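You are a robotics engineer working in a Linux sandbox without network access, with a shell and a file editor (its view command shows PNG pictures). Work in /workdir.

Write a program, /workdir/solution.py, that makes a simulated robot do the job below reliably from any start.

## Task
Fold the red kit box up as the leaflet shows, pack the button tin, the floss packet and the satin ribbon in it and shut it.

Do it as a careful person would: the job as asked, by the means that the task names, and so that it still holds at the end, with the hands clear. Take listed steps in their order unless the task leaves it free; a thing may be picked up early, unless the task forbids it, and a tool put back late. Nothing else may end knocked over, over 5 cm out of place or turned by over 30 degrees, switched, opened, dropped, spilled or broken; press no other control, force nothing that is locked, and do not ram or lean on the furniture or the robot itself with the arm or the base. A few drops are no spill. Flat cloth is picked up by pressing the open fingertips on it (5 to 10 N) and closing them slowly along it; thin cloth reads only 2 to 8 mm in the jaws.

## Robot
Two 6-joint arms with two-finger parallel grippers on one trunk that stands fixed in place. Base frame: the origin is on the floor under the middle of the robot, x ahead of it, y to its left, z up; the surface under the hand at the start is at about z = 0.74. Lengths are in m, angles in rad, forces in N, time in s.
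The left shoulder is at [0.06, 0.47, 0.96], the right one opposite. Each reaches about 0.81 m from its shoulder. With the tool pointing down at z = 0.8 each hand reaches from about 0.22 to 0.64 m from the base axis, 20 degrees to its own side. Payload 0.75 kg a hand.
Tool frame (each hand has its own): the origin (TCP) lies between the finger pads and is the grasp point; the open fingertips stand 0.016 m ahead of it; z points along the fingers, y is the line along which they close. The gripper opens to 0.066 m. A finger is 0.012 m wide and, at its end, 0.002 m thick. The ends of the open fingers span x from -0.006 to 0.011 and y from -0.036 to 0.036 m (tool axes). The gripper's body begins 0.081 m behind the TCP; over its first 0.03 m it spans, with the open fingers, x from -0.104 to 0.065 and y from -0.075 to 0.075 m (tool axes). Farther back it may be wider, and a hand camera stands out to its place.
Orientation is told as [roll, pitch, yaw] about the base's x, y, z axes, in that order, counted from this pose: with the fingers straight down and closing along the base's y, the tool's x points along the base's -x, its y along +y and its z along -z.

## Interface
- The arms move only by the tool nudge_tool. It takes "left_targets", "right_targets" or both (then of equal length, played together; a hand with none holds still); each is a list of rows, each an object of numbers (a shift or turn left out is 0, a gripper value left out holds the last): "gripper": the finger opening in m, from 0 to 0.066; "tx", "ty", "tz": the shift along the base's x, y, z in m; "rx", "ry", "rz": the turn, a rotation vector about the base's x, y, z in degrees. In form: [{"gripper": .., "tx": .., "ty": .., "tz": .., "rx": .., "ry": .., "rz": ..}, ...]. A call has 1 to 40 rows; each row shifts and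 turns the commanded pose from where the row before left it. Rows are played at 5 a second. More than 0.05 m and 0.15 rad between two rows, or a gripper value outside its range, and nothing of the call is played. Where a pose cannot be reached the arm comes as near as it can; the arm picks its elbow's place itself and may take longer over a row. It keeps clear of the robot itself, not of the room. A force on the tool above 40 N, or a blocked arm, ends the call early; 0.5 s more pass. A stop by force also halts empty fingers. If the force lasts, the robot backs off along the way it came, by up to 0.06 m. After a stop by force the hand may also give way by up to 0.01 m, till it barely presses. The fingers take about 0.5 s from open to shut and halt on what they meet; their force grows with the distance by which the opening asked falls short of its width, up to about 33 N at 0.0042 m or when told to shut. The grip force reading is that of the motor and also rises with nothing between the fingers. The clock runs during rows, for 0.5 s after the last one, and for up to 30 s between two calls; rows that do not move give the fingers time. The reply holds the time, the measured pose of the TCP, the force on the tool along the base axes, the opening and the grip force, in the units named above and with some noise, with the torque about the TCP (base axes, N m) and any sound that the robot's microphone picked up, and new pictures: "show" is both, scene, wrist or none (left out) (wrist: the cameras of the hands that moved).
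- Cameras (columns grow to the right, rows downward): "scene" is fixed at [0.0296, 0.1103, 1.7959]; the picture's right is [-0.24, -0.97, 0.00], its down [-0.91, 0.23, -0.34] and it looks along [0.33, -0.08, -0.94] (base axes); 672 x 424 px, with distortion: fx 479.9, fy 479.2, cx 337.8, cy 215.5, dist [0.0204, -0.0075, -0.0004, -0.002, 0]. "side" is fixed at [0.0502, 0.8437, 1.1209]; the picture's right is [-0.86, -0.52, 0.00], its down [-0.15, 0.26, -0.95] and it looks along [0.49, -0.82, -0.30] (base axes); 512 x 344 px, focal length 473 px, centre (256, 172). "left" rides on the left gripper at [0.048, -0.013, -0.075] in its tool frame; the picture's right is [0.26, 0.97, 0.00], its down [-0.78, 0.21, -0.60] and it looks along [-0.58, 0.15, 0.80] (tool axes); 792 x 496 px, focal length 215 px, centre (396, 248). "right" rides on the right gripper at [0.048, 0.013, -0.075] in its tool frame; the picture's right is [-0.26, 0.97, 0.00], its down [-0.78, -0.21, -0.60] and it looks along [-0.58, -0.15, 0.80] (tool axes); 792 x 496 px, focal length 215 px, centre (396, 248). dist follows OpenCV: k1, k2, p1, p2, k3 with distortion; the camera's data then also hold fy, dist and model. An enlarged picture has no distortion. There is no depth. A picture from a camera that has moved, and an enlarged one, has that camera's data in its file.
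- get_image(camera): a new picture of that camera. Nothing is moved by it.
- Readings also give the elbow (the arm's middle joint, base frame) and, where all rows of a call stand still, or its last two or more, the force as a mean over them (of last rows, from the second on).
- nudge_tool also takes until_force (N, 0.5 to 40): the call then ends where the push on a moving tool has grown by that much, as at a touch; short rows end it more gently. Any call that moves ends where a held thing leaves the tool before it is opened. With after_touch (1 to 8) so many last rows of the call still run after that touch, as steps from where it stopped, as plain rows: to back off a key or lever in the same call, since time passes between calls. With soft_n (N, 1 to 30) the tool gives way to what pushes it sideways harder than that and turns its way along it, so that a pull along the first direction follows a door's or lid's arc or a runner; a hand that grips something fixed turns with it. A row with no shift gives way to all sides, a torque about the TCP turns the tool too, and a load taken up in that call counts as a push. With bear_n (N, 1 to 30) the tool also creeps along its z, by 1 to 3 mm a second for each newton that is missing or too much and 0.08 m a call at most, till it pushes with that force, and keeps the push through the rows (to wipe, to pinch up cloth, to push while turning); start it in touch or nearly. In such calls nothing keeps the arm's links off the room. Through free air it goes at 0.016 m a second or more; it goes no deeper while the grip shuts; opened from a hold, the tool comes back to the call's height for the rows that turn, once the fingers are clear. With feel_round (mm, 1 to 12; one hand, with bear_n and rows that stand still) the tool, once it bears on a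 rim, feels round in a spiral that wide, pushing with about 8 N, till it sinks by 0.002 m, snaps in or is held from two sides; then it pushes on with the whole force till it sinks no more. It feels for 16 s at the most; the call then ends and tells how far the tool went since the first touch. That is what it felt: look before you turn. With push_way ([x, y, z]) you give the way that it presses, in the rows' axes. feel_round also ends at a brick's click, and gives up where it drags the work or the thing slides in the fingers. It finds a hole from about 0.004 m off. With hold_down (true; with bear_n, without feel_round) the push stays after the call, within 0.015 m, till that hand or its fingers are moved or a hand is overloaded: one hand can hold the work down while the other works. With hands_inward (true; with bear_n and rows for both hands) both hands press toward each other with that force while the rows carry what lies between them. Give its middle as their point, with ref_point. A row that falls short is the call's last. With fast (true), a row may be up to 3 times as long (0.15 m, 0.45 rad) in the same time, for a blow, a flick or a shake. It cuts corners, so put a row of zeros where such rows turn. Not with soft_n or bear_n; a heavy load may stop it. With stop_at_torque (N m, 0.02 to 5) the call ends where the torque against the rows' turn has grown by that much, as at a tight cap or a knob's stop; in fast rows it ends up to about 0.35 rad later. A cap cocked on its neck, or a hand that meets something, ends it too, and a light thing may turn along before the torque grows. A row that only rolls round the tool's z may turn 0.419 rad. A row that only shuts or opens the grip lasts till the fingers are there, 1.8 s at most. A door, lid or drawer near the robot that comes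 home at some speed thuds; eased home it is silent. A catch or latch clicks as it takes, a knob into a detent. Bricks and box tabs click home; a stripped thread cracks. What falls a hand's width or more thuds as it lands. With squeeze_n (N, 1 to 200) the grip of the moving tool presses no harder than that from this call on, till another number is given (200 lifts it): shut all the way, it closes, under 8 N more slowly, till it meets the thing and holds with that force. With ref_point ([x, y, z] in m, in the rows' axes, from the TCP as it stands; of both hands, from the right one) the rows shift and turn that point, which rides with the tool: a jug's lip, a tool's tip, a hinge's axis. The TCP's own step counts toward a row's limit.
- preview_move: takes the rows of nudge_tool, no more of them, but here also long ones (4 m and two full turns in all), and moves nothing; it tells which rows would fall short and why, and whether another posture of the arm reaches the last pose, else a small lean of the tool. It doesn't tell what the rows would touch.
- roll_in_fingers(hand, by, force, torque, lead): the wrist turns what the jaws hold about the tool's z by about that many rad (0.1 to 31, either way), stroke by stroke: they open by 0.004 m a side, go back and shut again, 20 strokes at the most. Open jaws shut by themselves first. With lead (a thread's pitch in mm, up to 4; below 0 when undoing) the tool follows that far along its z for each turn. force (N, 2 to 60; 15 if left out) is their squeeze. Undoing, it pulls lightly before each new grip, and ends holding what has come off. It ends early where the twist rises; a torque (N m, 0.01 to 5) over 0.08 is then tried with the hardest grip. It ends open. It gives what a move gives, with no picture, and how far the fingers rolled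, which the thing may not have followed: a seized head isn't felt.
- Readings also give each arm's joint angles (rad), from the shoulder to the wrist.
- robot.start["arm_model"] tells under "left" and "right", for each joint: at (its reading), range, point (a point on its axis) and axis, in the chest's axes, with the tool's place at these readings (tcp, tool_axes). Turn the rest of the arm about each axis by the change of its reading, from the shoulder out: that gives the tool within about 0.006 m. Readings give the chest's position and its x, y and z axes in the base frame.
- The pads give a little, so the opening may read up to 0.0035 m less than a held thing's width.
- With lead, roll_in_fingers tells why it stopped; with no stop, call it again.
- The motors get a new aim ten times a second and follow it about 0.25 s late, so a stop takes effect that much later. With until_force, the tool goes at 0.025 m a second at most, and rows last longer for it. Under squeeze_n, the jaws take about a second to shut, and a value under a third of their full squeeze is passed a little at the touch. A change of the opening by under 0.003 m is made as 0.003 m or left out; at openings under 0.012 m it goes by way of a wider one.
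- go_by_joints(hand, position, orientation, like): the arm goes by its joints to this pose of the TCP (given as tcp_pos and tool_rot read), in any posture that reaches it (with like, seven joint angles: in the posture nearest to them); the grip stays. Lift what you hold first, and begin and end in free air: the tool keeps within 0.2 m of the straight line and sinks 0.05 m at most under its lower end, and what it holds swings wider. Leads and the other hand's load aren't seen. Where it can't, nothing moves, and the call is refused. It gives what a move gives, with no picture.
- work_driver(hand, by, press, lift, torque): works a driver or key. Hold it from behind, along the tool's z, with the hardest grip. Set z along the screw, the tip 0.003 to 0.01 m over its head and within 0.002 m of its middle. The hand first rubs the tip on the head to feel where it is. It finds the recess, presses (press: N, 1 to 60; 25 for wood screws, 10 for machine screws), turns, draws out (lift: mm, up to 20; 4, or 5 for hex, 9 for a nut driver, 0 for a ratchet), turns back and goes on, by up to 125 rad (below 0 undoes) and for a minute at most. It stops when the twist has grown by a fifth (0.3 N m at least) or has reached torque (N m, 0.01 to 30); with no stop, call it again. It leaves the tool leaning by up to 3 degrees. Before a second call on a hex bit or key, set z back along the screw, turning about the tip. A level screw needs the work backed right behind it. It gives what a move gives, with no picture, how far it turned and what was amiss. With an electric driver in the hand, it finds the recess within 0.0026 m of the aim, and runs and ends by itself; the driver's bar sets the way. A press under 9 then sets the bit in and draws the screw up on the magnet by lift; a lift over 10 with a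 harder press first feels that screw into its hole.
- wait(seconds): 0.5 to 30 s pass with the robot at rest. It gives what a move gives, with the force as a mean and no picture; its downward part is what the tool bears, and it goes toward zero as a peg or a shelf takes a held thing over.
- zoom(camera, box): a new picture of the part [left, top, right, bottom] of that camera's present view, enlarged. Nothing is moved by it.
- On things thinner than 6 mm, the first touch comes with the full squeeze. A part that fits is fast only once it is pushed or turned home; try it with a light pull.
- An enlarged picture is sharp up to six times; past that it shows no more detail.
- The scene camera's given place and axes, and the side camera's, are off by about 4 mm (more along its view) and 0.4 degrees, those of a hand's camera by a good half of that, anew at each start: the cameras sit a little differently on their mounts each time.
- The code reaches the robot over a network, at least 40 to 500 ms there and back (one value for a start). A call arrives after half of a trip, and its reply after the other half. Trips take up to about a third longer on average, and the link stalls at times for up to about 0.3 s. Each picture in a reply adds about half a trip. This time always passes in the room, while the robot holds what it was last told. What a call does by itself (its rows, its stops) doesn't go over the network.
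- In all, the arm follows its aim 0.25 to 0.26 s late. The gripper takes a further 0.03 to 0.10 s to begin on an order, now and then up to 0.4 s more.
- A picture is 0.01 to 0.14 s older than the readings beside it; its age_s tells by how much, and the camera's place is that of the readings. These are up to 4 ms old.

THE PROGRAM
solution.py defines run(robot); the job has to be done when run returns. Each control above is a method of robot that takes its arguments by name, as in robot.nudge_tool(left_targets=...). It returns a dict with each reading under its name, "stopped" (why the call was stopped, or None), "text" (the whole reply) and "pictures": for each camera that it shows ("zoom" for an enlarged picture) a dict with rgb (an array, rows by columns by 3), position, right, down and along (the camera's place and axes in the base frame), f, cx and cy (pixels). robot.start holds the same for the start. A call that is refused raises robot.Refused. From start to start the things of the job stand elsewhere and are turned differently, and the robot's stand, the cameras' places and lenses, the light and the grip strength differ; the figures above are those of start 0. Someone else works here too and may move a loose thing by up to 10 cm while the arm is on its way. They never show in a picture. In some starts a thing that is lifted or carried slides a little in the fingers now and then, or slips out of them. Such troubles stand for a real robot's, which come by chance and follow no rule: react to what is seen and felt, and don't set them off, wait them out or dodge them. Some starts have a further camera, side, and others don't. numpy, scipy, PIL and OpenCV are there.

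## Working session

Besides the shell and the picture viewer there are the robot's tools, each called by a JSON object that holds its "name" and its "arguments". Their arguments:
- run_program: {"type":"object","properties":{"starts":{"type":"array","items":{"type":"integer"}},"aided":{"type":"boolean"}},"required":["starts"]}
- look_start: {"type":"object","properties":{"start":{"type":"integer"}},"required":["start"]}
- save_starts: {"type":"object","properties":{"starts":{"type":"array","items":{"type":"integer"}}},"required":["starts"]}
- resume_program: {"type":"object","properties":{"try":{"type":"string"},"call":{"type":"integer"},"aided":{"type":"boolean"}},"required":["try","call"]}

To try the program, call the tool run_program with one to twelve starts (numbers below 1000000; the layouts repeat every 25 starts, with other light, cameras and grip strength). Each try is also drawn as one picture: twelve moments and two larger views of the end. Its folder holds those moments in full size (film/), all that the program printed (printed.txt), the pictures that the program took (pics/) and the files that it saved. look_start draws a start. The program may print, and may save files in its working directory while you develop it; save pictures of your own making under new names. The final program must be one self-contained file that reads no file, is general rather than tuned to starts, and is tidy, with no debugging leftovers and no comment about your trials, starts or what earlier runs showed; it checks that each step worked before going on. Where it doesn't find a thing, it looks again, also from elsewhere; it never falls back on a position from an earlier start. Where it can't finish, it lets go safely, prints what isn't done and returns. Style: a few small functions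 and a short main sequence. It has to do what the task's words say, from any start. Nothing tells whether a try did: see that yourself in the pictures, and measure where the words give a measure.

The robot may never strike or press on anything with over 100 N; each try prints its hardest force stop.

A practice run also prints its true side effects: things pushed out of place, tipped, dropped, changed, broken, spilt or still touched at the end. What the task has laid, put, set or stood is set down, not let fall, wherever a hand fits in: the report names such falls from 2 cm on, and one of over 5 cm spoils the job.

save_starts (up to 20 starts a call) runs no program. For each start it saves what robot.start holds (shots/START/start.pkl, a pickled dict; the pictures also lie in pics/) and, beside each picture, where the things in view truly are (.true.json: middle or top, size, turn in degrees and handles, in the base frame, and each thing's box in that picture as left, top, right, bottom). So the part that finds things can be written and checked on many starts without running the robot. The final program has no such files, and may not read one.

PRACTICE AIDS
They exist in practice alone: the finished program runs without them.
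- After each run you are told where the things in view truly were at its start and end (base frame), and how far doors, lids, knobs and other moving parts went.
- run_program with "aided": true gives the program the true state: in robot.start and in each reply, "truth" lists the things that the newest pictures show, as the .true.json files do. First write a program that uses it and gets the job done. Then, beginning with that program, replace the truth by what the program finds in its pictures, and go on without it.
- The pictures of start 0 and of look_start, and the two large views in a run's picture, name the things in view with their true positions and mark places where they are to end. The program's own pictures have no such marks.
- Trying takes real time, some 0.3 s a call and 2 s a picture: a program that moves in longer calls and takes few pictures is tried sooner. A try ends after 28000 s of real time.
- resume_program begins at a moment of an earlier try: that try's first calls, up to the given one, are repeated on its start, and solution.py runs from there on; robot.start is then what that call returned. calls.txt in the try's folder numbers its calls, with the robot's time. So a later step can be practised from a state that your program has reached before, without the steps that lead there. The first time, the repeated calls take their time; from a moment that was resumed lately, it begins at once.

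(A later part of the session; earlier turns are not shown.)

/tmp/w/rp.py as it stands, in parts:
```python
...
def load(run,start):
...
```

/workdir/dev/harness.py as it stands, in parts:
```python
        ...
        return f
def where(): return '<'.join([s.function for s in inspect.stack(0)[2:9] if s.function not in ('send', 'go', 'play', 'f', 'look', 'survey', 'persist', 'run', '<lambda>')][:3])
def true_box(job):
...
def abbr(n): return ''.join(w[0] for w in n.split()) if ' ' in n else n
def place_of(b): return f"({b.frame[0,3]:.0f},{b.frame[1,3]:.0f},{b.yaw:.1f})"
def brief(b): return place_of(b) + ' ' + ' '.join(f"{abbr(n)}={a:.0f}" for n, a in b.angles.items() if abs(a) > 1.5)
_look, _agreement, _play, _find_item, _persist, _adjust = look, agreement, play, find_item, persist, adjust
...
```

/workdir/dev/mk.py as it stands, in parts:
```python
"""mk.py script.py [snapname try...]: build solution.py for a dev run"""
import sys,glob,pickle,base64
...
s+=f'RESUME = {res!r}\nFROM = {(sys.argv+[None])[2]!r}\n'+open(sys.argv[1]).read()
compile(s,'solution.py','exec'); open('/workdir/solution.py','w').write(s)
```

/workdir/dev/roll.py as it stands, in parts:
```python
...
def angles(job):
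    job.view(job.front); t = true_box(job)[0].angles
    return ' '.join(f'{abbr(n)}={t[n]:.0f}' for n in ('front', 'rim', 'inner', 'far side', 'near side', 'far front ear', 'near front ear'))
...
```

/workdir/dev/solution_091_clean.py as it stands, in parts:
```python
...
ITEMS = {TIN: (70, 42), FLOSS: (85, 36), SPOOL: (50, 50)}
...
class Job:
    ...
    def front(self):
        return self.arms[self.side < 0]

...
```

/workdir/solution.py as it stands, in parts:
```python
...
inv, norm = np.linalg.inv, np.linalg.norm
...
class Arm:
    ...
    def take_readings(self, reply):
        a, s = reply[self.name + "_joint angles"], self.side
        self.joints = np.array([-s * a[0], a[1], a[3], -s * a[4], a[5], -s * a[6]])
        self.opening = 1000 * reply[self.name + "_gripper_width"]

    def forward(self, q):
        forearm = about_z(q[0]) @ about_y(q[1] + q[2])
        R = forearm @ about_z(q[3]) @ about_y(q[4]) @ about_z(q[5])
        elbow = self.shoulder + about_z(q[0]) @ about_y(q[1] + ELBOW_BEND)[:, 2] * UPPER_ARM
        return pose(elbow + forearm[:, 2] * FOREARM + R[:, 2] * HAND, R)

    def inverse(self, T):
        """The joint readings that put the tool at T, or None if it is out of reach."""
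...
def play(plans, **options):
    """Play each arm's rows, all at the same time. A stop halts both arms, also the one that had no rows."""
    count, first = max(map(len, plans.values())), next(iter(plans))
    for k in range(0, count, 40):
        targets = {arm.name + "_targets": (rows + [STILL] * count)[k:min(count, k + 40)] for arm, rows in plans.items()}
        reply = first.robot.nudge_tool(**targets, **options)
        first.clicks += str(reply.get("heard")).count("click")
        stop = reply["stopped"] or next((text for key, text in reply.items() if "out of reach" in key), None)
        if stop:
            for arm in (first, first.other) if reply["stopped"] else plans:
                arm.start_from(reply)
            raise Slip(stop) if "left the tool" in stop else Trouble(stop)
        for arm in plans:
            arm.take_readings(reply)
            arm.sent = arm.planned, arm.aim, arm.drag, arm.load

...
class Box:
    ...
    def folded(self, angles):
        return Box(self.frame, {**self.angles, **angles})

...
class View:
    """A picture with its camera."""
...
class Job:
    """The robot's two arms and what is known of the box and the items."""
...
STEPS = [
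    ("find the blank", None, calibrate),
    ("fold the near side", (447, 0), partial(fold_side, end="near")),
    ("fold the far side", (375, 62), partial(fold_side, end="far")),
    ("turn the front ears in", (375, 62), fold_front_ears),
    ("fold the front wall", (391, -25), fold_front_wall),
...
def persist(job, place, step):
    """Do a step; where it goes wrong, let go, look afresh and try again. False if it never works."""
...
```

```bash
cd /workdir; cat /tmp/w/rp.py; echo ----; cat dev/replay.py | head -30; echo ----; cat dev/check.py; echo ---; cat /tmp/w/ed.py; cat dev/p.sh dev/q.sh
```

```text
import sys,glob,json,pickle,os; sys.path.insert(0,'/workdir')
exec(''.join(open(f).read() for f in sorted(glob.glob('/workdir/src/[a-y]_*.py'))))
from PIL import Image
np.set_printoptions(precision=1,suppress=True,linewidth=200)
def picture(f): return dict(json.load(open(f[:-3]+'json')),rgb=np.array(Image.open(f).convert('RGB')))
def load(run,start):
    class R: pass
    R.start=pickle.load(open(f'/workdir/shots/{start}/start.pkl','rb'))
    job=Job(R); cin={a.name:inv(a.forward(a.joints))@View(R.start['pictures'][a.name]).camera for a in job.arms}
    files=sorted(f for f in glob.glob(f'/workdir/runs/{run}_start{start}/pics/*.png') if '/000' not in f)
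    def raw(f):
        v=View(picture(f)); a=job.arms[f.endswith('right.png')]; z=a.zero; a.zero=np.zeros(6); a.joints=a.inverse(v.camera@inv(cin[a.name])); a.zero=z
        return v,a
    def view(f):
        if isinstance(f,int): f=[g for g in files if os.path.basename(g).startswith(f'{f:03d}')][0]
        if f.endswith('scene.png'):
            v=View(picture(f)); v.camera=inv(job.scene_error)@v.camera; return v,None
        v,a=raw(f); v.camera=true_camera(a,a.joints,v.camera,a.zero,a.mount); return v,a
    job.box=find_box(view(files[0])[0],[Box(lying_at(430,0,0,s)) for s in(1,-1)]); shots=()
    for f in files[1:11]:
        v,a=raw(f); told=v.camera; v.camera=true_camera(a,a.joints,told,a.zero,a.mount); cov=fit_camera(v,job.box)
        if agreement(v,job.box)>0.7: shots+=((a,a.joints,told,inv(job.box.frame)@v.camera,cov),); m=adjust(job,shots)
    job.scene_error=refine(view(files[11])[0],job.box,10,()).frame@inv(job.box.frame)
    print('cal',len(shots),round(m,1),job.box.frame[:2,3],round(job.box.yaw,1),job.side)
    return job,files,view
OPENBOX={**{e+p:90 for e in ENDS for p in(' side',' front ear',' back ear',' wing')},'front':90,'rim':90,'inner':180,'back':34,'flap':62}
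def show(view,box,out):
    im=view.rgb.copy(); _,_,px,_,on=visible_edges(view,view.camera,box)
    for p,o in zip(px,on): cv2.circle(im,tuple(np.int32(p.round())),1,(0,255,255) if o else (255,255,0),-1)
    if out: Image.fromarray(im).save(out)
    return im
----
"""pictures of a run by call number"""
exec(open('/workdir/dev/looks.py').read())
def shots_of(run):
    d=glob.glob(f'/workdir/runs/{run}*')[0]; snaps,looks,calls=pickle.load(open(d+'/dev.pkl','rb'))
    got=[(n,kw['camera'],r) for n,name,kw,r in calls if name=='get_image']
    files=sorted([f for f in glob.glob(d+'/pics/*.png') if not os.path.basename(f).startswith('000')],key=lambda f:int(os.path.basename(f).split('_')[0]))
    files=files[len(files)-len(got):]; out={}
    for (n,cam,r),f in zip(got,files):
        assert f.endswith(cam+'.png'),(f,cam)
        out[n]=dict(cam=cam,file=f,truth=r.get('truth'),reply=[q for k,_,_,q in calls if k<=n and 'left_joint angles' in q][-1])
    return out,snaps,looks,calls
class R0: start=pickle.load(open('/workdir/shots/0/start.pkl','rb'))
def job_at(snaps,name):
    job=Job(R0); st,arms,frame,angles=pickle.loads(snaps[name][1]); job.__dict__.update(st); job.box=Box(frame,angles)
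    for a,s in zip(job.arms,arms): a.__dict__.update(s)
    return job
def view_at(job,s):
    v=View(picture(s['file']))
    if s['cam']=='scene': v.camera=inv(job.scene_error)@v.camera
    else:
        a=job.arms[s['cam']=='right']; a.take_readings(s['reply']); v.camera=true_camera(a,a.joints,v.camera,a.zero,a.mount)
    return v
----
"""offline kinematic + clearance check: python3 check.py side script"""
import sys,glob,pickle,inspect
from scipy.spatial import cKDTree
for f in sorted(glob.glob('/workdir/src/[a-y]_*.py')): exec(compile(open(f).read(),f,'exec'))
np.set_printoptions(precision=2, suppress=True, linewidth=200)
def boxpts(x,y,z,st=7):
    g=[np.linspace(a,b,2+int(abs(b-a)/st)) for a,b in (x,y,z)]; P=np.stack(np.meshgrid(*g),-1).reshape(-1,3)
    m=np.zeros(len(P),bool)
    for k,(a,b) in enumerate((x,y,z)): m|=(P[:,k]==a)|(P[:,k]==b)
    return P[m]
def finger(w,s):
    P=[]
    for d in np.r_[0:30:3,30:92:6]:
        k=min(d,65); P.append(boxpts((-3.5-.404*k,7.5+.25*k),(w/2-.35+.105*min(d,50),w/2+1.15+.445*min(d,58)),(16-d,16-d),5)*[1,s,1])
    return np.concatenate(P)
def body(side): return np.concatenate([boxpts((-18,18),(-75,75),(-100,-75)),boxpts((36,62),(-13*side-12,-13*side+12),(-88,-62)),boxpts((-115,-60),(-25,25),(-140,-85)),boxpts((-60,-18),(-20,20),(-110,-90)),boxpts((-25,25),(-40,40),(-225,-100),10)])
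BODY={s:body(s) for s in (1,-1)}; FING={}
def cloud(arm,q,w):
    T=arm.forward(q); w=round(w)
    if w not in FING: FING[w]=np.r_[finger(w,1),finger(w,-1)]
    wr=T[:3,3]-T[:3,2]*200; F=about_z(q[0])@about_y(q[1]+q[2])
    fore=boxpts((-25,25),(-35,35),(-300,0),14)@F.T+wr
    return carry(T,FING[w]),np.r_[carry(T,BODY[arm.side]),fore]
def panelpts(box):
    r,c=np.nonzero(BLANK[::8,::8]>=0); n=BLANK[::8,::8][r,c]; P=np.c_[c*4-400,r*4-400,0*r]; F=panel_frames(box)[n]
    return np.einsum('nij,nj->ni',F[:,:3,:3],P)+F[:,:3,3],n
NAMES=list(PANELS); CLOCK=[0]
_rows=Arm.rows
_step=Arm.step
def rows(self,path,speeds,seconds=0):
    self.log=getattr(self,'log',[])+list(path[::3])+[path[-1]]; return _rows(self,path,speeds,seconds)
def step(self,q):
    if inspect.stack(0)[1].function not in ('<genexpr>','bear'): self.log=getattr(self,'log',[])+[q]
    return _step(self,q)
Arm.step=step
def play(plans,**o):
    for a,r in plans.items(): send(a,r)
def send(self,rows,**o):
    CLOCK[0]+=len(rows)*.2+.9; self.joints=self.planned
    w0=self.opening
    for r in rows:
        if 'gripper' in r: self.opening=max(1000*r['gripper'],HELD[0] if len(rows)==2 else 0)
    log=getattr(self,'log',[]); self.log=[]
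    if not log or QUIET[0]: return
    other=[a for a in JOB.arms if a is not self][0]; tree=cKDTree(np.concatenate(cloud(other,other.planned,other.opening)))
    bp,bn=panelpts(JOB.box); up=bp[:,2]>TABLE+5; bp,bn=np.r_[bp[up],[[0,0,0]]],np.r_[bn[up],0]; bt=cKDTree(bp)
    m=dict(table=999,hand=999,leaf=999,slab=999); hitb=(999,''); hitf=(999,'')
    for k,q in enumerate(log):
        f,b=cloud(self,q,self.opening if k>len(log)/4 else w0); a=np.r_[f,b]
        m['table']=min(m['table'],b[:,2].min()-TABLE); m['hand']=min(m['hand'],tree.query(a[::2],distance_upper_bound=120)[0].min())
        l=a[(a[:,2]<TABLE+270)&(a[:,1]>-200)&(a[:,1]<450)]
        if len(l): m['leaf']=min(m['leaf'],(605+0.36*(l[:,2]-TABLE)-l[:,0]).min())
        m['slab']=min(m['slab'],np.hypot(np.maximum(a[:,0]-175,0),np.maximum(a[:,2]-835,0)).min())
        d,i=bt.query(b,distance_upper_bound=60); j=d.argmin()
        if d[j]<hitb[0]: hitb=(d[j],NAMES[bn[i[j]]])
        d,i=bt.query(f,distance_upper_bound=60); j=d.argmin()
        if d[j]<hitf[0]: hitf=(d[j],NAMES[bn[i[j]]])
    Q=np.array(log); st=[s.function for s in inspect.stack()[1:5] if s.function not in ('<module>','main','play')]
    print(f"{'<'.join(st)[:38]:38s} {'F' if self is JOB.front else 'L'} n{len(rows):2d} q2<{Q[:,1].max():.2f} q4 {abs(Q[:,3]).max():.1f} q5 {Q[:,4].min():.2f}..{Q[:,4].max():.2f} q6 {abs(Q[:,5]).max():.1f} |",' '.join(f'{k} {v:.0f}' for k,v in m.items() if v<60),'|',*(f'{t} {h[1]} {h[0]:.0f}' for t,h in (('body',hitb),('fing',hitf)) if h[0]<25))
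Arm.rows=rows; Arm.send=send; QUIET=[False]; HELD=[1.0]
class R:
    start=pickle.load(open('/workdir/shots/0/start.pkl','rb'))
    def wait(seconds): CLOCK[0]+=seconds
JOB=job=Job(R); SIDE=int(sys.argv[1]); job.box=Box(lying_at(440,40*SIDE,0,SIDE))
def look(*a,**k): pass
exec(open(sys.argv[2]).read()); print('clock',round(CLOCK[0]))
---
def sub(f, old, new, count=1):
    f='/workdir/src/'+f if not f.startswith('/') else f
    s=open(f).read(); assert s.count(old)>=1,(f,old); open(f,'w').write(s.replace(old,new,count))
def between(f, start, stop, new):
    f='/workdir/src/'+f if not f.startswith('/') else f
    s=open(f).read(); a=s.index(start); z=s.index(stop,a) if stop else len(s); open(f,'w').write(s[:a]+new+s[z:])
A,B,C,D,E,F,G,H,M='a_geom.py b_arm.py c_box.py d_vision.py e_job.py f_fold.py g_pack.py h_shut.py y_main.py'.split()
#!/bin/bash
# p.sh NNN [width]: printed output of a run
for d in /workdir/runs/$1_*; do echo "== $(basename $d)"; grep -v '^ *$' $d/printed.txt | grep -v '^    \|^  File\|was stopped\|were stopped' | sed 's/(the readings are.*//' | cut -c1-${2:-230}; done
#!/bin/bash
/workdir/dev/p.sh $1 190 | sed 's/TRUE //; s/front=90 rim=9. inner=1[78]. //; s/fs=.. ffe=9.//; s/ns=.. nfe=9.//' | cut -c1-160
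```

{"name": "save_starts", "arguments": {"starts": [207,204,200,203,195]}}

```text
shots/207: start.pkl, pics/000_scene.true.json, pics/000_right.true.json, pics/000_left.true.json, pics/000_side.true.json
shots/204: start.pkl, pics/000_scene.true.json, pics/000_right.true.json, pics/000_left.true.json, pics/000_side.true.json
shots/200: start.pkl, pics/000_scene.true.json, pics/000_right.true.json, pics/000_left.true.json, pics/000_side.true.json
shots/203: start.pkl, pics/000_scene.true.json, pics/000_right.true.json, pics/000_left.true.json, pics/000_side.true.json
shots/195: start.pkl, pics/000_scene.true.json, pics/000_right.true.json, pics/000_left.true.json, pics/000_side.true.json
```

```bash
cd /workdir; cat > /tmp/w/full.py <<'E'
"""full.py run start [srcdir]: replay an unaided run's pictures through the program"""
import sys,glob,json,pickle,os,inspect
run_,start=sys.argv[1:3]; D=f'/workdir/runs/{run_}_start{start}'
exec(compile(open(D+'/solution.py').read(),'solution.py','exec'))
from PIL import Image
np.set_printoptions(precision=1,suppress=True,linewidth=200)
def picture(f): return dict(json.load(open(f[:-3]+'json')),rgb=np.array(Image.open(f).convert('RGB')))
files=sorted(f for f in glob.glob(D+'/pics/*.png') if '/000' not in f)
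CALLS=[l.split() for l in open(D+'/calls.txt') if l[0].isdigit()]
IMG=[int(c[0]) for c in CALLS if c[3]=='get_image']; assert len(IMG)==len(files)
class End(BaseException): pass
def where(): return '<'.join([s.function for s in inspect.stack(0)[2:12] if s.function not in ('send','go','play','persist','run','<lambda>','<module>')][:4])
class R:
    start=pickle.load(open(f'/workdir/shots/{start}/start.pkl','rb')); n=0; k=0
    class Refused(Exception): pass
    def wait(seconds): R.n+=1
    def nudge_tool(**kw):
        R.n+=1; r={'stopped':None}
        if LO<=R.n<=HI: print('   ',R.n,CALLS[R.n-1][1],' '.join(CALLS[R.n-1][3:])[:60],where())
        for a in job.arms:
            q,s=a.planned,a.side; r[a.name+'_joint angles']=[-s*q[0],q[1],0,q[2],-s*q[3],q[4],-s*q[5]]
            w=[x['gripper'] for x in kw.get(a.name+'_targets',[]) if 'gripper' in x]; r[a.name+'_gripper_width']=w[-1] if w else a.opening/1000
        return r
    def get_image(camera):
        R.n+=1; f=files[R.k]
        if IMG[R.k]!=R.n: print('   (call',R.n,'was',IMG[R.k],')'); R.n=IMG[R.k]
        if not f.endswith(camera+'.png'): print('DIVERGED',f,camera); raise End
        R.k+=1; p=picture(f); R.f=os.path.basename(f)[:3]
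        if camera!='scene':
            a=job.arms[camera=='right']; z=a.zero; a.zero=np.zeros(6); q=a.inverse(View(p).camera@inv(cin[camera])); a.zero=z
            if q is not None: a.joints=q
        return {'pictures':{camera:p}}
LO,HI=map(int,os.environ.get('TRACE','0 0').split())
job=Job(R); cin={a.name:inv(a.forward(a.joints))@View(R.start['pictures'][a.name]).camera for a in job.arms}
def abbr(n): return ''.join(w[0] for w in n.split()) if ' ' in n else n
def brief(b): return f"({b.frame[0,3]:.0f},{b.frame[1,3]:.0f},{b.yaw:.1f}) "+' '.join(f"{abbr(n)}={a:.0f}" for n,a in b.angles.items() if abs(a)>1.5)
_look,_agreement=look,agreement; LAST={}; LOOKS={}
def agreement(view,box): LAST.update(view=view,box=box,a=_agreement(view,box)); return LAST['a']
def look(job,arm,*c,doubt=3):
    before=job.box.folded({})
    try: _look(job,arm,*c,doubt=doubt)
    finally:
        LOOKS[int(R.f)]=dict(camera=LAST['view'].camera,file=files[R.k-1],before=(before.frame,before.angles),after=(LAST['box'].frame,dict(LAST['box'].angles)),creases=c,doubt=doubt)
        print(R.f,f'#{R.n}',c,brief(LAST['box']),f"a={LAST['a']:.2f}",where().replace('survey<',''))
try:
    for t,place,step in STEPS:
        print('==',t)
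        if not persist(job,place,step): break
except (End,IndexError): pass
pickle.dump((LOOKS,job.scene_error,[(a.zero,a.mount) for a in job.arms]),open(f'/tmp/w/looks_{run_}_{start}.pkl','wb'))
E
python3 /tmp/w/full.py 092 207 | sed -n '/fold the front wall/,$p' | cut -c1-170; grep -v 'nudge_tool$\|get_image$\|wait$' runs/092_start20[0347]/calls.txt | cut -c1-200
```

```text
== fold the front wall
141 #110 () (397,-26,-1.9) fs=80 ffe=75 ns=85 nfe=74 a=0.98 slide<bring
144 #113 ('front',) (397,-26,-1.9) fs=80 ffe=75 ns=85 nfe=74 a=0.98 crease<fold_front_wall
152 #120 ('inner',) (398,-26,-1.9) fs=80 ffe=75 ns=84 nfe=76 a=0.90 set_ajar<push<crease<fold_front_wall
158 #125 ('inner',) (397,-26,-2.0) fs=80 ffe=75 ns=84 nfe=76 a=0.88 set_ajar<push<crease<fold_front_wall
163 #130 ('inner',) (397,-25,-2.0) fs=80 ffe=75 ns=84 nfe=76 a=0.76 set_ajar<push<crease<fold_front_wall
169 #135 ('inner',) (397,-25,-2.0) inner=2 fs=81 ffe=75 ns=84 nfe=76 a=0.93 set_ajar<push<crease<fold_front_wall
175 #140 ('inner',) (397,-25,-1.8) inner=27 fs=81 ffe=75 ns=84 nfe=77 a=0.88 set_ajar<push<crease<fold_front_wall
185 #149 ('front',) (400,-22,-2.0) front=45 inner=25 fs=77 ffe=76 ns=81 nfe=78 a=0.96 crease<fold_front_wall
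== fold the inner wall
191 #155 ('inner',) (399,-22,-1.9) inner=23 fs=77 ffe=77 ns=81 nfe=79 a=0.96 crease<fold_inner_wall
198 #161 ('inner',) (399,-18,-2.0) rim=45 inner=166 fs=77 ffe=77 ns=81 nfe=79 a=0.93 crease<fold_inner_wall
== stand the front wall up
204 #167 ('front',) (399,-22,-1.8) front=13 rim=45 inner=171 fs=78 ffe=76 ns=81 nfe=78 a=0.93 crease<stand_front_wall
211 #173 ('front',) (398,-30,-1.9) front=33 rim=45 inner=171 fs=78 ffe=76 ns=81 nfe=78 a=0.71 crease<stand_front_wall
218 #179 ('front',) (398,-35,-1.7) front=33 rim=45 inner=171 fs=78 ffe=76 ns=81 nfe=78 a=0.57 crease<stand_front_wall
224 #185 ('front',) (398,-42,-1.9) front=29 rim=45 inner=171 fs=78 ffe=76 ns=81 nfe=78 a=0.55 crease<stand_front_wall
   (call 191 was 186 )
DIVERGED /workdir/runs/092_start207/pics/225_scene.png left
224 #186 ('front',) (398,-42,-1.9) front=40 rim=45 inner=171 fs=78 ffe=76 ns=81 nfe=78 a=0.55 crease<stand_front_wall
```

{"name": "save_starts", "arguments": {"starts": [187,188,189,190,191,192,193,194,196,197,198,199,201,202,205,206,208,209,210]}}

```text
shots/187: start.pkl, pics/000_scene.true.json, pics/000_right.true.json, pics/000_left.true.json, pics/000_side.true.json
shots/188: start.pkl, pics/000_scene.true.json, pics/000_right.true.json, pics/000_left.true.json, pics/000_side.true.json
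shots/189: start.pkl, pics/000_scene.true.json, pics/000_right.true.json, pics/000_left.true.json, pics/000_side.true.json
shots/190: start.pkl, pics/000_scene.true.json, pics/000_right.true.json, pics/000_left.true.json, pics/000_side.true.json
shots/191: start.pkl, pics/000_scene.true.json, pics/000_right.true.json, pics/000_left.true.json, pics/000_side.true.json
shots/192: start.pkl, pics/000_scene.true.json, pics/000_right.true.json, pics/000_left.true.json, pics/000_side.true.json
shots/193: start.pkl, pics/000_scene.true.json, pics/000_right.true.json, pics/000_left.true.json, pics/000_side.true.json
shots/194: start.pkl, pics/000_scene.true.json, pics/000_right.true.json, pics/000_left.true.json, pics/000_side.true.json
shots/196: start.pkl, pics/000_scene.true.json, pics/000_right.true.json, pics/000_left.true.json, pics/000_side.true.json
shots/197: start.pkl, pics/000_scene.true.json, pics/000_right.true.json, pics/000_left.true.json, pics/000_side.true.json
shots/198: start.pkl, pics/000_scene.true.json, pics/000_right.true.json, pics/000_left.true.json, pics/000_side.true.json
shots/199: start.pkl, pics/000_scene.true.json, pics/000_right.true.json, pics/000_left.true.json, pics/000_side.true.json
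shots/201: start.pkl, pics/000_scene.true.json, pics/000_right.true.json, pics/000_left.true.json, pics/000_side.true.json
shots/202: start.pkl, pics/000_scene.true.json, pics/000_right.true.json, pics/000_left.true.json, pics/000_side.true.json
shots/205: start.pkl, pics/000_scene.true.json, pics/000_right.true.json, pics/000_left.true.json, pics/000_side.true.json
shots/206: start.pkl, pics/000_scene.true.json, pics/000_right.true.json, pics/000_left.true.json, pics/000_side.true.json
shots/208: start.pkl, pics/000_scene.true.json, pics/000_right.true.json, pics/000_left.true.json, pics/000_side.true.json
shots/209: start.pkl, pics/000_scene.true.json, pics/000_right.true.json, pics/000_left.true.json, pics/000_side.true.json
shots/210: start.pkl, pics/000_scene.true.json, pics/000_right.true.json, pics/000_left.true.json, pics/000_side.true.json
```

```bash
cd /workdir; nproc; mkdir -p /tmp/w/rep; (for s in $(seq 187 198); do echo 091 $s; done; for s in $(seq 199 210); do echo 092 $s; done) | OMP_NUM_THREADS=1 OPENBLAS_NUM_THREADS=1 xargs -P 4 -L1 sh -c 'python3 /tmp/w/full.py $0 $1 > /tmp/w/rep/$1.txt 2>&1'; for s in $(seq 187 210); do echo -n "$s: "; sed -n '/fold the front wall/,/lock the front/p' /tmp/w/rep/$s.txt | python3 -c "
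import sys,re
o=[]
for l in sys.stdin:
    if l.startswith('=='): o.append('|')
    elif 'DIVERGED' in l: o.append('DIV')
    elif ' a=' in l:
        g=lambda k:(re.findall(k+r'=(-?[\d.]+)',l) or ['0'])[0]
        y=re.findall(r'\(\d+,(-?\d+),',l)[0]
        o.append(f\"{g('front')}/{g('inner')}@{y}\"+('!'+g(' a') if float(g(' a'))<0.85 else ''))
print(' '.join(o))"; done
```

```text
2
187: | 0/0@-23 0/0@-23 0/0@-21 0/0@-21 0/0@-21!0.78 0/2@-21 0/25@-20 42/25@-22 | 0/15@-20 0/76@-21!0.69 | 13/72@-20!0.79 45/70@-20 |
188: 
189: 
190: 
191: 
192: 
193: 
194: | 0/0@-27 0/0@-27 0/0@-26 0/0@-25!0.82 0/0@-25!0.66 0/0@-25!0.84 0/26@-24!0.78 42/25@-26 | 0/19@-25 0/79@-26!0.67 | 16/70@-25!0.83 46/72@-26 |
195: | 0/0@26 0/0@26 0/0@25 0/0@24 0/0@24 0/0@24 0/0@24 0/0@24 0/0@24 0/0@25 0/0@24 0/0@25 0/0@26 0/0@23 0/13@23 44/25@22 | 0/12@21 0/76@19!0.66 | 9/76@20 39/80@22 |
196: 
197: 
198: 
199: 
200: | 0/0@-25 0/0@-25 0/0@-23 0/0@-23 0/0@-22!0.78 0/0@-23 0/0@-23 0/0@-23!0.82 0/3@-23 0/27@-22 43/25@-23 | 0/21@-23 0/76@-24!0.71 | 13/71@-24!0.82 45/71@-24 |
201: 
202: | 0/0@-27 0/0@-27 0/0@-27 0/0@-27 0/0@-27!0.76 0/0@-27 0/25@-26 43/25@-27 | 0/18@-28 0/76@-28!0.73 | 12/74@-27!0.74 44/72@-28 |
203: 
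204: 
205: 
206: 
207: | 0/0@-26 0/0@-26 0/0@-26 0/0@-26 0/0@-25!0.76 0/2@-25 0/27@-25 45/25@-22 | 0/23@-22 0/166@-18 | 13/171@-22 33/171@-30!0.71 33/171@-35!0.57 29/171@-42!0.55 DIV 40/171@-42!0.55
208: 
209: 
210: 
```

```bash
cd /workdir; for s in 188 189 190 199 203 204; do echo $s; tail -n 5 /tmp/w/rep/$s.txt | cut -c1-160; done; cat src/g_pack.py src/h_shut.py
```

```text
188
== find the blank
== fold the near side
   (call 57 was 56 )
   (call 59 was 61 )
DIVERGED /workdir/runs/091_start188/pics/076_right.png scene
189
== find the blank
== fold the near side
   (call 42 was 41 )
   (call 44 was 46 )
DIVERGED /workdir/runs/091_start189/pics/060_right.png scene
190
== find the blank
== fold the near side
   (call 42 was 40 )
   (call 43 was 45 )
DIVERGED /workdir/runs/091_start190/pics/057_right.png scene
199
== fold the near side
   (call 42 was 40 )
   (call 42 was 45 )
   (call 47 was 49 )
DIVERGED /workdir/runs/092_start199/pics/062_scene.png left
203
== find the blank
== fold the near side
   (call 42 was 40 )
   (call 43 was 45 )
DIVERGED /workdir/runs/092_start203/pics/055_right.png scene
204
== find the blank
== fold the near side
   (call 42 was 40 )
   (call 43 was 45 )
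DIVERGED /workdir/runs/092_start204/pics/056_right.png scene


# --------------------------------------------------------------- the items

PLACES_IN_BOX = {TIN: (28, 30), FLOSS: (-30, 23), SPOOL: (21, -42)}
WORK_AREAS = [(595, -320, 165), (535, -395, 275)]  # far limit, limit on the lid's side, limit on the front's
GRASP_HEIGHT = 4
HAND_OUTLINE = [(-115, 0, 0), (0, 78, 0), (62, 0, 0), (0, -78, 0)]


def half_spans(name, yaw):
    """How far an item that is turned by yaw reaches along x and along y."""
    return norm(about_z(np.radians(yaw))[:2, :2] * ITEMS[name], axis=1) / 2


def in_work_area(job, places, spans):
    x, y = places[..., 0], job.side * places[..., 1]
    return np.any([(x < far + spans[0]) & (low - spans[1] < y) & (y < high + spans[1])
                   for far, low, high in WORK_AREAS], axis=0)


def over_card(box, places):
    """Which of these places on the table the box covers."""
    return (first_hit(panel_frames(box), 1e5 * Z, level(places, 0).reshape(-1, 3))[0] >= 0).reshape(places.shape[:-1])


def in_the_way(job, name):
    """Whether an item lies where the folding needs room, or on the card, which would drag it along."""
    place = job.items[name]
    footprint = np.mgrid[-0.5:0.5:5j, -0.5:0.5:5j].T * ITEMS[name] @ about_z(np.radians(place[2]))[:2, :2].T
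    return in_work_area(job, place, half_spans(name, place[2])) or over_card(job.box, footprint + place[:2]).any()


def in_box(job, name):
    place = job.items[name]
    middle = carry(inv(job.box.frame), level(place[:2], 0))[:2]
    return np.all(abs(middle) + half_spans(name, place[2] - job.box.yaw) < 86)


def room_around(job, name, places):
    """The distance from these places to the nearest other item."""
    return np.min([norm(places - place[:2], axis=-1) for other, place in job.items.items() if other != name], axis=0)


def locate(job, name):
    job.items[name] = search(job, "the " + name, lambda view: find_item(view, name))


def sight(job, view, name, expected=None):
    """Note where the view shows an item. False if it doesn't."""
    place = find_item(view, name, job.items.get(name, 0 * Z) if expected is None else expected)
    if place is not None:
        job.items[name] = place
    return place is not None


def clear_of_obstacles(job, T):
    """The gripper's body is high enough to overhang the foot of the leaflet, which leans back."""
    corners = carry(T, HAND_OUTLINE)[:, :2]
    return all(xy[0] < 632 or norm(job.obstacles - xy, axis=1).min(initial=99) > 30 for xy in corners)


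def upright_over(job, arm, place, yaws):
    """The easiest pose with the fingers straight down around an item at this place, or None."""
    poses = [pose(level(place[:2], GRASP_HEIGHT + 16), tool_axes(Z, about_z(np.radians(yaw))[:, 0])) for yaw in yaws]
    farther = pose([5, -5 * arm.side, 0])
    poses = [T for T in poses if arm.reaches(T, farther @ T, raised(T, 75)) and clear_of_obstacles(job, T)]
    return min(poses, key=lambda T: norm(rotation_between(arm.goal, T)), default=None)


def leaning_onto(job, arm, name):
    """The pose for an item that is too far off for an upright grasp: around the spool, or on top of the others."""
    place = level(job.items[name][:2], GRASP_HEIGHT if name == SPOOL else ITEM_HEIGHT)
    home = unit((arm.shoulder - place) * [1, 1, 0])
    for short, lean in product((0, 4, 8, 12), np.arange(0.4, 1.3, 0.05)):
        R = tool_axes(Z + lean * home, -home)
        T = pose(place + short * home - fingertip(R, SHUT, toward=[-Z]), R)
        if arm.reaches(pose(-7 * home) @ T, T, raised(T, 75)):
            return T
    raise Trouble(f"the {name} is out of reach")


def approach(job, arm, name):
    place = job.items[name]
    T = upright_over(job, arm, place, range(0, 360, 30) if name == SPOOL else (place[2], place[2] + 180))
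    return leaning_onto(job, arm, name) if T is None else T


def leans(T):
    return T[2, 2] > -0.99


def close_in(job, arm, name, height):
    """Come down over an item, and follow it if it has been moved. Returns the pose at it, or None if it is lost."""
    T = approach(job, arm, name)
    job.fly(arm, raised(T, height), OPEN)
    for attempt in range(5):
        if not sight(job, job.view(arm), name):
            break
        T = leaning_onto(job, arm, name) if attempt and leans(T) else approach(job, arm, name)
        if norm((raised(T, 28) - arm.goal)[:3, 3]) < 5 and norm(rotation_between(arm.goal, T)) < 6:
            return T
        arm.fly(raised(T, 28), height=85)
    return None


def pull_in(job, arm, name, T):
    """Slide an item toward the shoulder: the spool between the fingers, the others under a fingertip."""
    place, home = job.items[name][:2], unit((arm.shoulder - T[:3, 3]) * [1, 1, 0])
    ways = [70 * about_z(angle) @ home for angle in (0, 0.4, -0.4, 0.8, -0.8)]
    way = max(ways, key=lambda way: min(105, room_around(job, name, place + way[:2])))
    while not arm.reaches(pose(way) @ T, raised(pose(way) @ T, 30)) and norm(way) > 5:
        way *= 0.8
    if name != SPOOL:
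        T = pose(-4 * home) @ T
        arm.grip(SHUT)
        arm.send(arm.move(T, speed=30) + arm.bear(-7 * Z) + arm.move(pose(way) @ T))
        let_up(arm)
    elif grasp(arm, name, T):
        arm.go(pose(way) @ arm.goal)
        release(arm)
    job.items[name][:2] += way[:2]


def grasp(arm, name, T):
    """Take the item that the hand is right over. False if the fingers don't find it."""
    arm.go(pose((arm.goal - arm.tool)[:3, 3]) @ T, speed=30)
    if abs(arm.grip(SHUT, squeeze=8) - ITEMS[name][1]) < 7:
        arm.taken_at = arm.goal
    else:
        arm.grip(OPEN)
    return arm.taken_at is not None


def release(arm):
    arm.grip(min(OPEN, arm.opening + 12))
    arm.taken_at = None
    arm.go(arm.above(arm.goal, 90), speed=80)


def carry_to(job, arm, place, rim, height):
    """Carry the held item at this height to just over the rim around a place."""
    T = upright_over(job, arm, place, (place[2], place[2] + 180))
    if T is None:
        raise Trouble(f"the {arm.name} hand can't set anything down at {np.round(place[:2])}")
    if arm.goal[0, 3] > 530:
        arm.fly(pose((510 - arm.goal[0, 3]) * X) @ arm.above(arm.goal, height), height=height)
    arm.fly(raised(T, rim + 14), height=height)


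def set_down(job, arm, name, place, floor):
    """See how the item sits in the fingers, set it down at the place, and see where it lies."""
    drop = arm.tool[2, 3] - (TABLE + GRASP_HEIGHT + 16)
    held = find_item(job.view(arm), name, arm.tool[:3, 3], ITEM_HEIGHT + drop)
    over = pose([*(place[:2] - (arm.tool[:2, 3] if held is None else held[:2])), 0]) @ arm.goal
    arm.go(raised(over, -5), raised(over, floor - drop), speed=40)
    release(arm)
    arm.grip(OPEN)
    if not sight(job, job.view(arm), name, place):
        locate(job, name)


def hand_for(job, name):
    left, right = job.arms
    return left if job.items[name][1] > 0 else right


def relocate(job, name, done, put):
    """Pick an item up and put it elsewhere, till it is seen to lie where it should."""
    for attempt in range(8):
        if done():
            return
        arm = hand_for(job, name)
        park(arm.other)
        T = close_in(job, arm, name, 70 - 18 * (attempt % 2))
        if T is None:
            locate(job, name)
        elif leans(T):
            pull_in(job, arm, name, T)
        elif not done() and grasp(arm, name, T):
            put(arm)
    raise Trouble(f"the {name} can't be moved")


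def parking_place(job, view, name):
    """A bare spot in reach, on the item's side of the table, that the folding doesn't need; or None."""
    arm = hand_for(job, name)
    bare = bare_table(view) | (norm(MAP - job.items[name][:2], axis=-1) < 0.5 * ITEMS[name][0] + 8)
    bare &= ~over_card(job.box, MAP)
    free = (cv2.erode(np.uint8(bare), np.ones((48, 26))) > 0) & ~in_work_area(job, MAP, (55, 36))
    free &= (room_around(job, name, MAP) > 105) & (abs(MAP[..., 0] - 435) < 135) & (arm.side * MAP[..., 1] > 0)
    spots = sorted(MAP[free], key=lambda spot: norm(spot - (450, 400 * arm.side)))
    return next((spot for spot in spots if upright_over(job, arm, spot, (0, 180)) is not None), None)


def move_aside(job, name):
    def put(arm):
        carry_to(job, arm, spot, 0, max(62, job.box.top + 40))
        set_down(job, arm, name, spot, 0)
        park(arm)

    if in_the_way(job, name):
        spot = np.r_[search(job, "room for the " + name, lambda view: parking_place(job, view, name)), 0]
        relocate(job, name, lambda: not in_the_way(job, name), put)


def clear_table(job):
    """Move the items out of the part of the table that the folding needs."""
    view = job.scene()
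    for name in ITEMS:
        if not sight(job, view, name) and name not in job.items:
            locate(job, name)
    for name in sorted(ITEMS, key=lambda name: job.items[name][0]):
        move_aside(job, name)


def pack(job, name):
    def spot():
        x, y = PLACES_IN_BOX[name]
        return np.r_[carry(job.box.frame, (x, job.side * y, 0))[:2], job.box.yaw + 90]

    def put(arm):
        carry_to(job, arm, spot(), 53, 90 if arm is job.front else job.box.top + 42)
        y = job.box.frame[1, 3]
        look(job, arm)
        job.box.frame[1, 3] = y  # the item and the fingers hide the walls that would tell y
        set_down(job, arm, name, spot(), CARD)

    relocate(job, name, lambda: in_box(job, name), put)


# ---------------------------------------------------------------- shutting

def across_hinge(box, lid):
    """Pose and opening with one fingertip on the upright back wall and the other on the lid."""
    box = box.folded({"back": 90, "lid": lid})
    return spanning(box, box.spot("lid", 0, 50, -CARD / 2), box.spot("back", 0, 38, -CARD / 2))


def lower_lid(job, start, stop):
    follow(job.rear, [across_hinge(job.box, a) for a in np.arange(start, stop + 1, 2)])


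def tuck_flap(job):
    """Bend the flap in, and keep it so till its edge is down behind the front wall."""
    arm, box, R = job.front, job.box, job.box.axes((0, 52), Y)

    def at(y, z):
        return pose(carry(box.frame, (0, y, z)) - fingertip(R, SHUT), R)

    arm.go(pose(box.way(35 * Y)) @ arm.goal, at(128, 112), at(84, 98), at(70, 92), at(63, 86))
    tips, lids = np.linspace((63, 86), (70, 66), 14), np.linspace(68, 83, 14)
    play({arm: sum((arm.step(arm.solve(at(*tip))) for tip in tips), []),
          job.rear: sum((job.rear.step(job.rear.solve(across_hinge(box, a)[0])) for a in lids), [])})
    arm.go(at(120, 95))


def bring_lid_over(job):
    """One hand brings the lid over, while the other keeps the box from sliding away and tucks the flap in."""
    arm, backstop = job.rear, touching(job.box, "front", 0, 40, job.box.axes((0, 45), Y), SHUT)
    job.fly(job.front, pose(job.box.way(15 * Y)) @ backstop, SHUT)
    job.front.go(backstop)
    behind = pose(job.box.way(-14 * Y)) @ across_hinge(job.box, 14)[0]
    if job.box.angles["back"] < 65:
        raise_back_wall(job)
        arm.go(pose(job.box.way(-14 * Y)) @ arm.goal)
        follow(arm, [(behind, OPEN)])
    else:
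        job.fly(arm, pose(job.box.way(-40 * Y)) @ behind, OPEN)
    job.box.angles.update(back=84, lid=57, flap=90)
    lower_lid(job, 14, 68)
    tuck_flap(job)
    lower_lid(job, 83, 93)
    job.robot.wait(seconds=15)
    arm.go(*(pose(job.box.way(step)) @ arm.goal for step in ((0, -15, 15), (0, -100, 90))))
    job.robot.wait(seconds=5)


def lid_gap(job):
    """By how many degrees the lid is seen to stand open."""
    survey(job, job.front, "back", "lid", doubt=6)
    return 180 - job.box.angles["back"] - job.box.angles["lid"]


def contents_show(job):
    view = job.view(job.front)
    return any(find_item(view, name) is not None for name in (TIN, FLOSS))


def check_contents(job):
    """Pack again whatever is seen to lie outside the box."""
    for arm in job.arms:
        park(arm)
    view = job.scene()
    for name in ITEMS:
        sight(job, view, name)
        pack(job, name)


def shut(job):
    if job.box.angles["lid"] < 30:
        check_contents(job)
        park(job.rear)
        survey(job, job.front)
        bring_lid_over(job)
    for attempt in range(5):
        park(job.rear)
        gap = lid_gap(job)
        if gap > 10 or contents_show(job):
            bring_lid_over(job)
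        elif gap > 4:
            press(job, job.front, (0, 62, 52), job.box.axes((0, 20), Y), -10 * Z)
        else:
            return
    raise Trouble("the lid doesn't stay shut")
```

```bash
cd /workdir; python3 - <<'E'
f='/tmp/w/full.py'; s=open(f).read()
s=s.replace("""        return r
    def get_image""","""        for fr in inspect.stack(0):
            L=fr.frame.f_locals
            if fr.function=='grasp' and kw.get('squeeze_n')==8: r[L['arm'].name+'_gripper_width']=ITEMS[L['name']][1]/1000
            if fr.function=='pinch_hem': r[job.front.name+'_gripper_width']=0.005; r['heard']='click click'
        return r
    def get_image""")
open(f,'w').write(s)
E
cat > /tmp/w/fw.sh <<'E'
for s in $*; do echo -n "$s: "; sed -n '/fold the front wall/,/turn the far back/p' /tmp/w/rep/$s.txt | python3 -c "
import sys,re
o=[]
for l in sys.stdin:
    if l.startswith('=='): o.append('|')
    elif 'DIVERGED' in l: o.append('DIV')
    elif ' a=' in l:
        g=lambda k:(re.findall(k+r'=(-?[\d.]+)',l) or ['0'])[0]
        y=re.findall(r'\(\d+,(-?\d+),',l)[0]
        o.append('.' if g('front')+g('inner')=='00' else f\"{g('front')}/{g('inner')}@{y}\"+('!'+g(' a') if float(g(' a'))<0.85 else ''))
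print(' '.join(o),end=' ')"; grep '^==' /tmp/w/rep/$s.txt | tail -n 1; done
E
(for s in $(seq 187 198); do echo 091 $s; done; for s in $(seq 199 210); do echo 092 $s; done) | OMP_NUM_THREADS=1 OPENBLAS_NUM_THREADS=1 xargs -P 2 -L1 sh -c 'python3 /tmp/w/full.py $0 $1 > /tmp/w/rep/$1.txt 2>&1'; bash /tmp/w/fw.sh $(seq 187 210)
```

```text
Still running in the background as job /tmp/bash_jobs.1000/b387ef0c6d59 (pid 10567).
```

```bash
cat /tmp/bash_jobs.1000/b387ef0c6d59/stdout; for s in 200 203 204; do echo "-- $s"; grep -v '(call' /tmp/w/rep/$s.txt | tail -n 7 | sed 's/fs=.*nfe=[0-9]* //' | cut -c1-190; done
```

```text
187: | . . . . . 0/2@-21 0/25@-20 42/25@-22 | 0/15@-20 0/76@-21!0.69 | 13/72@-20!0.79 45/70@-20 | 89/180@-22 | == shut the box
188: | . . . . . 0/2@-24 0/26@-23 43/25@-24 | 0/21@-24 0/76@-24!0.70 | 22/79@-25!0.77 44/71@-26 | 88/180@-26 | == shut the box
189: | . . . . 0/21@-21!0.75 43/25@-22 | 0/15@-22 0/76@-23!0.74 | 15/70@-22 45/71@-22 | 89/180@-22 | == shut the box
190: | . . . . . . . . . 0/26@-24!0.77 42/25@-24 | 0/19@-24 0/76@-24!0.71 | 12/73@-25!0.73 44/73@-26 | 88/180@-26 | == shut the box
191: | . . . . . . . . . 0/26@-25 43/25@-25 | 0/22@-26 0/78@-24!0.68 | 7/80@-25 45/76@-23 | 89/180@-27 | == shut the box
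192: | . . . . . . 0/24@-23!0.82 42/25@-22 | 0/20@-22 0/74@-22!0.69 | 20/74@-22!0.74 42/72@-24 | 88/180@-24 | == shut the box
193: | . . . . . 0/2@-26!0.84 0/26@-25 42/25@-27 | 0/24@-28 0/78@-27!0.65 | 16/69@-27 45/72@-26 | 88/180@-26 | == shut the box
194: | . . . . . . 0/26@-24!0.78 42/25@-26 | 0/19@-25 0/79@-26!0.67 | 16/70@-25!0.83 46/72@-26 | 89/180@-28 | == shut the box
195: | . . . . . . . . . . . . . . 0/13@23 44/25@22 | 0/12@21 0/76@19!0.66 | 9/76@20 39/80@22 | 89/180@22 | == shut the box
196: | . . . . . 0/2@-22 0/25@-22 42/25@-23 | 0/21@-23 0/78@-23!0.64 | 16/64@-23 46/69@-24 | 88/180@-24 | == shut the box
197: | . . . 0/26@21 41/25@22 | 0/23@21 0/77@22 | 13/72@22 43/74@22 | 89/180@21 | == shut the box
198: | . . 0/2@-21 0/24@-20 43/25@-21 | 0/17@-20 0/76@-20!0.73 | 13/73@-21!0.77 43/72@-21 | 89/180@-22 | == shut the box
199: | . . . . . 0/2@-24!0.58 0/27@-23!0.57 42/25@-24 | 0/20@-24 0/77@-25!0.73 | 14/72@-23!0.83 45/71@-23 | 89/180@-25 | == shut the box
200: | . . . . . . . . 0/3@-23 0/27@-22 43/25@-23 | 0/21@-23 0/76@-24!0.71 | 13/71@-24!0.82 45/71@-24 | DIV 90/180@-24 == lock the front wall
201: | . . . . . . . . . 0/24@-22!0.80 41/25@-24 | 0/20@-24 0/76@-24!0.70 | 12/69@-24!0.78 42/73@-25 | 88/180@-30 | == shut the box
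202: | . . . . . . 0/25@-26 43/25@-27 | 0/18@-28 0/76@-28!0.73 | 12/74@-27!0.74 44/72@-28 | 89/180@-29 | == shut the box
203: | . . . 0/3@-23 0/19@-23!0.73 43/25@-23 | 0/15@-21 0/77@-21!0.70 | 17/68@-22 47/68@-22 | DIV 90/180@-22 == lock the front wall
204: | . . . 0/8@-22 43/25@-21 | 0/10@-20 0/74@-20 | 7/79@-21 41/76@-20 | 89/180@-20 | == shut the box
205: | . . 0/3@23 0/27@22 43/25@22 | 0/-4@22 0/80@22!0.74 DIV 0/76@22!0.74 == fold the inner wall
206: | . . 0/2@25 0/24@26 45/25@23 | 0/23@23 0/79@23!0.66 | 16/70@22 45/72@22 | 88/180@24 | == shut the box
207: | . . . . . 0/2@-25 0/27@-25 45/25@-22 | 0/23@-22 0/166@-18 | 13/171@-22 33/171@-30!0.71 33/171@-35!0.57 29/171@-42!0.55 DIV 40/171@-42!0.55 == stand the front wall up
208: | . . . . . 0/2@24 0/25@23 42/25@23 | 0/20@23 0/78@23 | 15/69@24!0.84 45/72@23 | 89/180@22 | == shut the box
209: | . . . . . . 0/26@24!0.82 45/25@22 | 0/23@22 0/77@22!0.71 | 14/73@21 45/73@21 | 89/180@22 | == shut the box
210: | . . 0/2@-24 0/27@-23 -2/25@-24 42/25@-25 | 0/21@-25 0/78@-25!0.69 | 15/70@-23!0.84 44/74@-23 | 88/180@-22 | == shut the box
-- 200
207 #171 ('inner',) (393,-24,-0.9) rim=45 inner=76 a=0.71 crease<fold_inner_wall
== stand the front wall up
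213 #177 ('front',) (393,-24,-0.8) front=13 rim=45 inner=71 a=0.82 crease<stand_front_wall
220 #183 ('front',) (393,-24,-0.7) front=45 rim=45 inner=71 a=1.00 crease<stand_front_wall
== lock the front wall
DIVERGED /workdir/runs/092_start200/pics/245_scene.png left
221 #206 ('front',) (393,-24,-0.7) front=90 rim=90 inner=180 a=1.00 front_stands<lock_front_wall
-- 203
225 #191 ('inner',) (394,-21,-0.0) rim=45 inner=77 a=0.70 crease<fold_inner_wall
== stand the front wall up
231 #197 ('front',) (394,-22,0.0) front=17 rim=45 inner=68 a=0.91 crease<stand_front_wall
238 #203 ('front',) (394,-22,0.1) front=47 rim=45 inner=68 a=0.98 crease<stand_front_wall
== lock the front wall
DIVERGED /workdir/runs/092_start203/pics/263_scene.png left
239 #226 ('front',) (394,-22,0.1) front=90 rim=90 inner=180 a=0.98 front_stands<lock_front_wall
-- 204
== pack the floss packet
480 #436 () (400,8,-0.4) front=90 rim=90 inner=180 back=34 flap=64 nbe=102 nw=95 a=0.68 put<relocate<pack
== pack the satin ribbon
495 #451 () (400,7,-0.4) front=90 rim=90 inner=180 back=34 flap=64 nbe=102 nw=95 a=0.92 put<relocate<pack
== shut the box
508 #463 () (401,6,-0.3) front=90 rim=90 inner=180 back=34 flap=64 nbe=102 nw=95 a=1.00 shut
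526 #480 ('back', 'lid') (401,5,0.2) front=90 rim=90 inner=180 back=93 lid=85 flap=90 nbe=102 nw=95 a=1.00 lid_gap<shut
```

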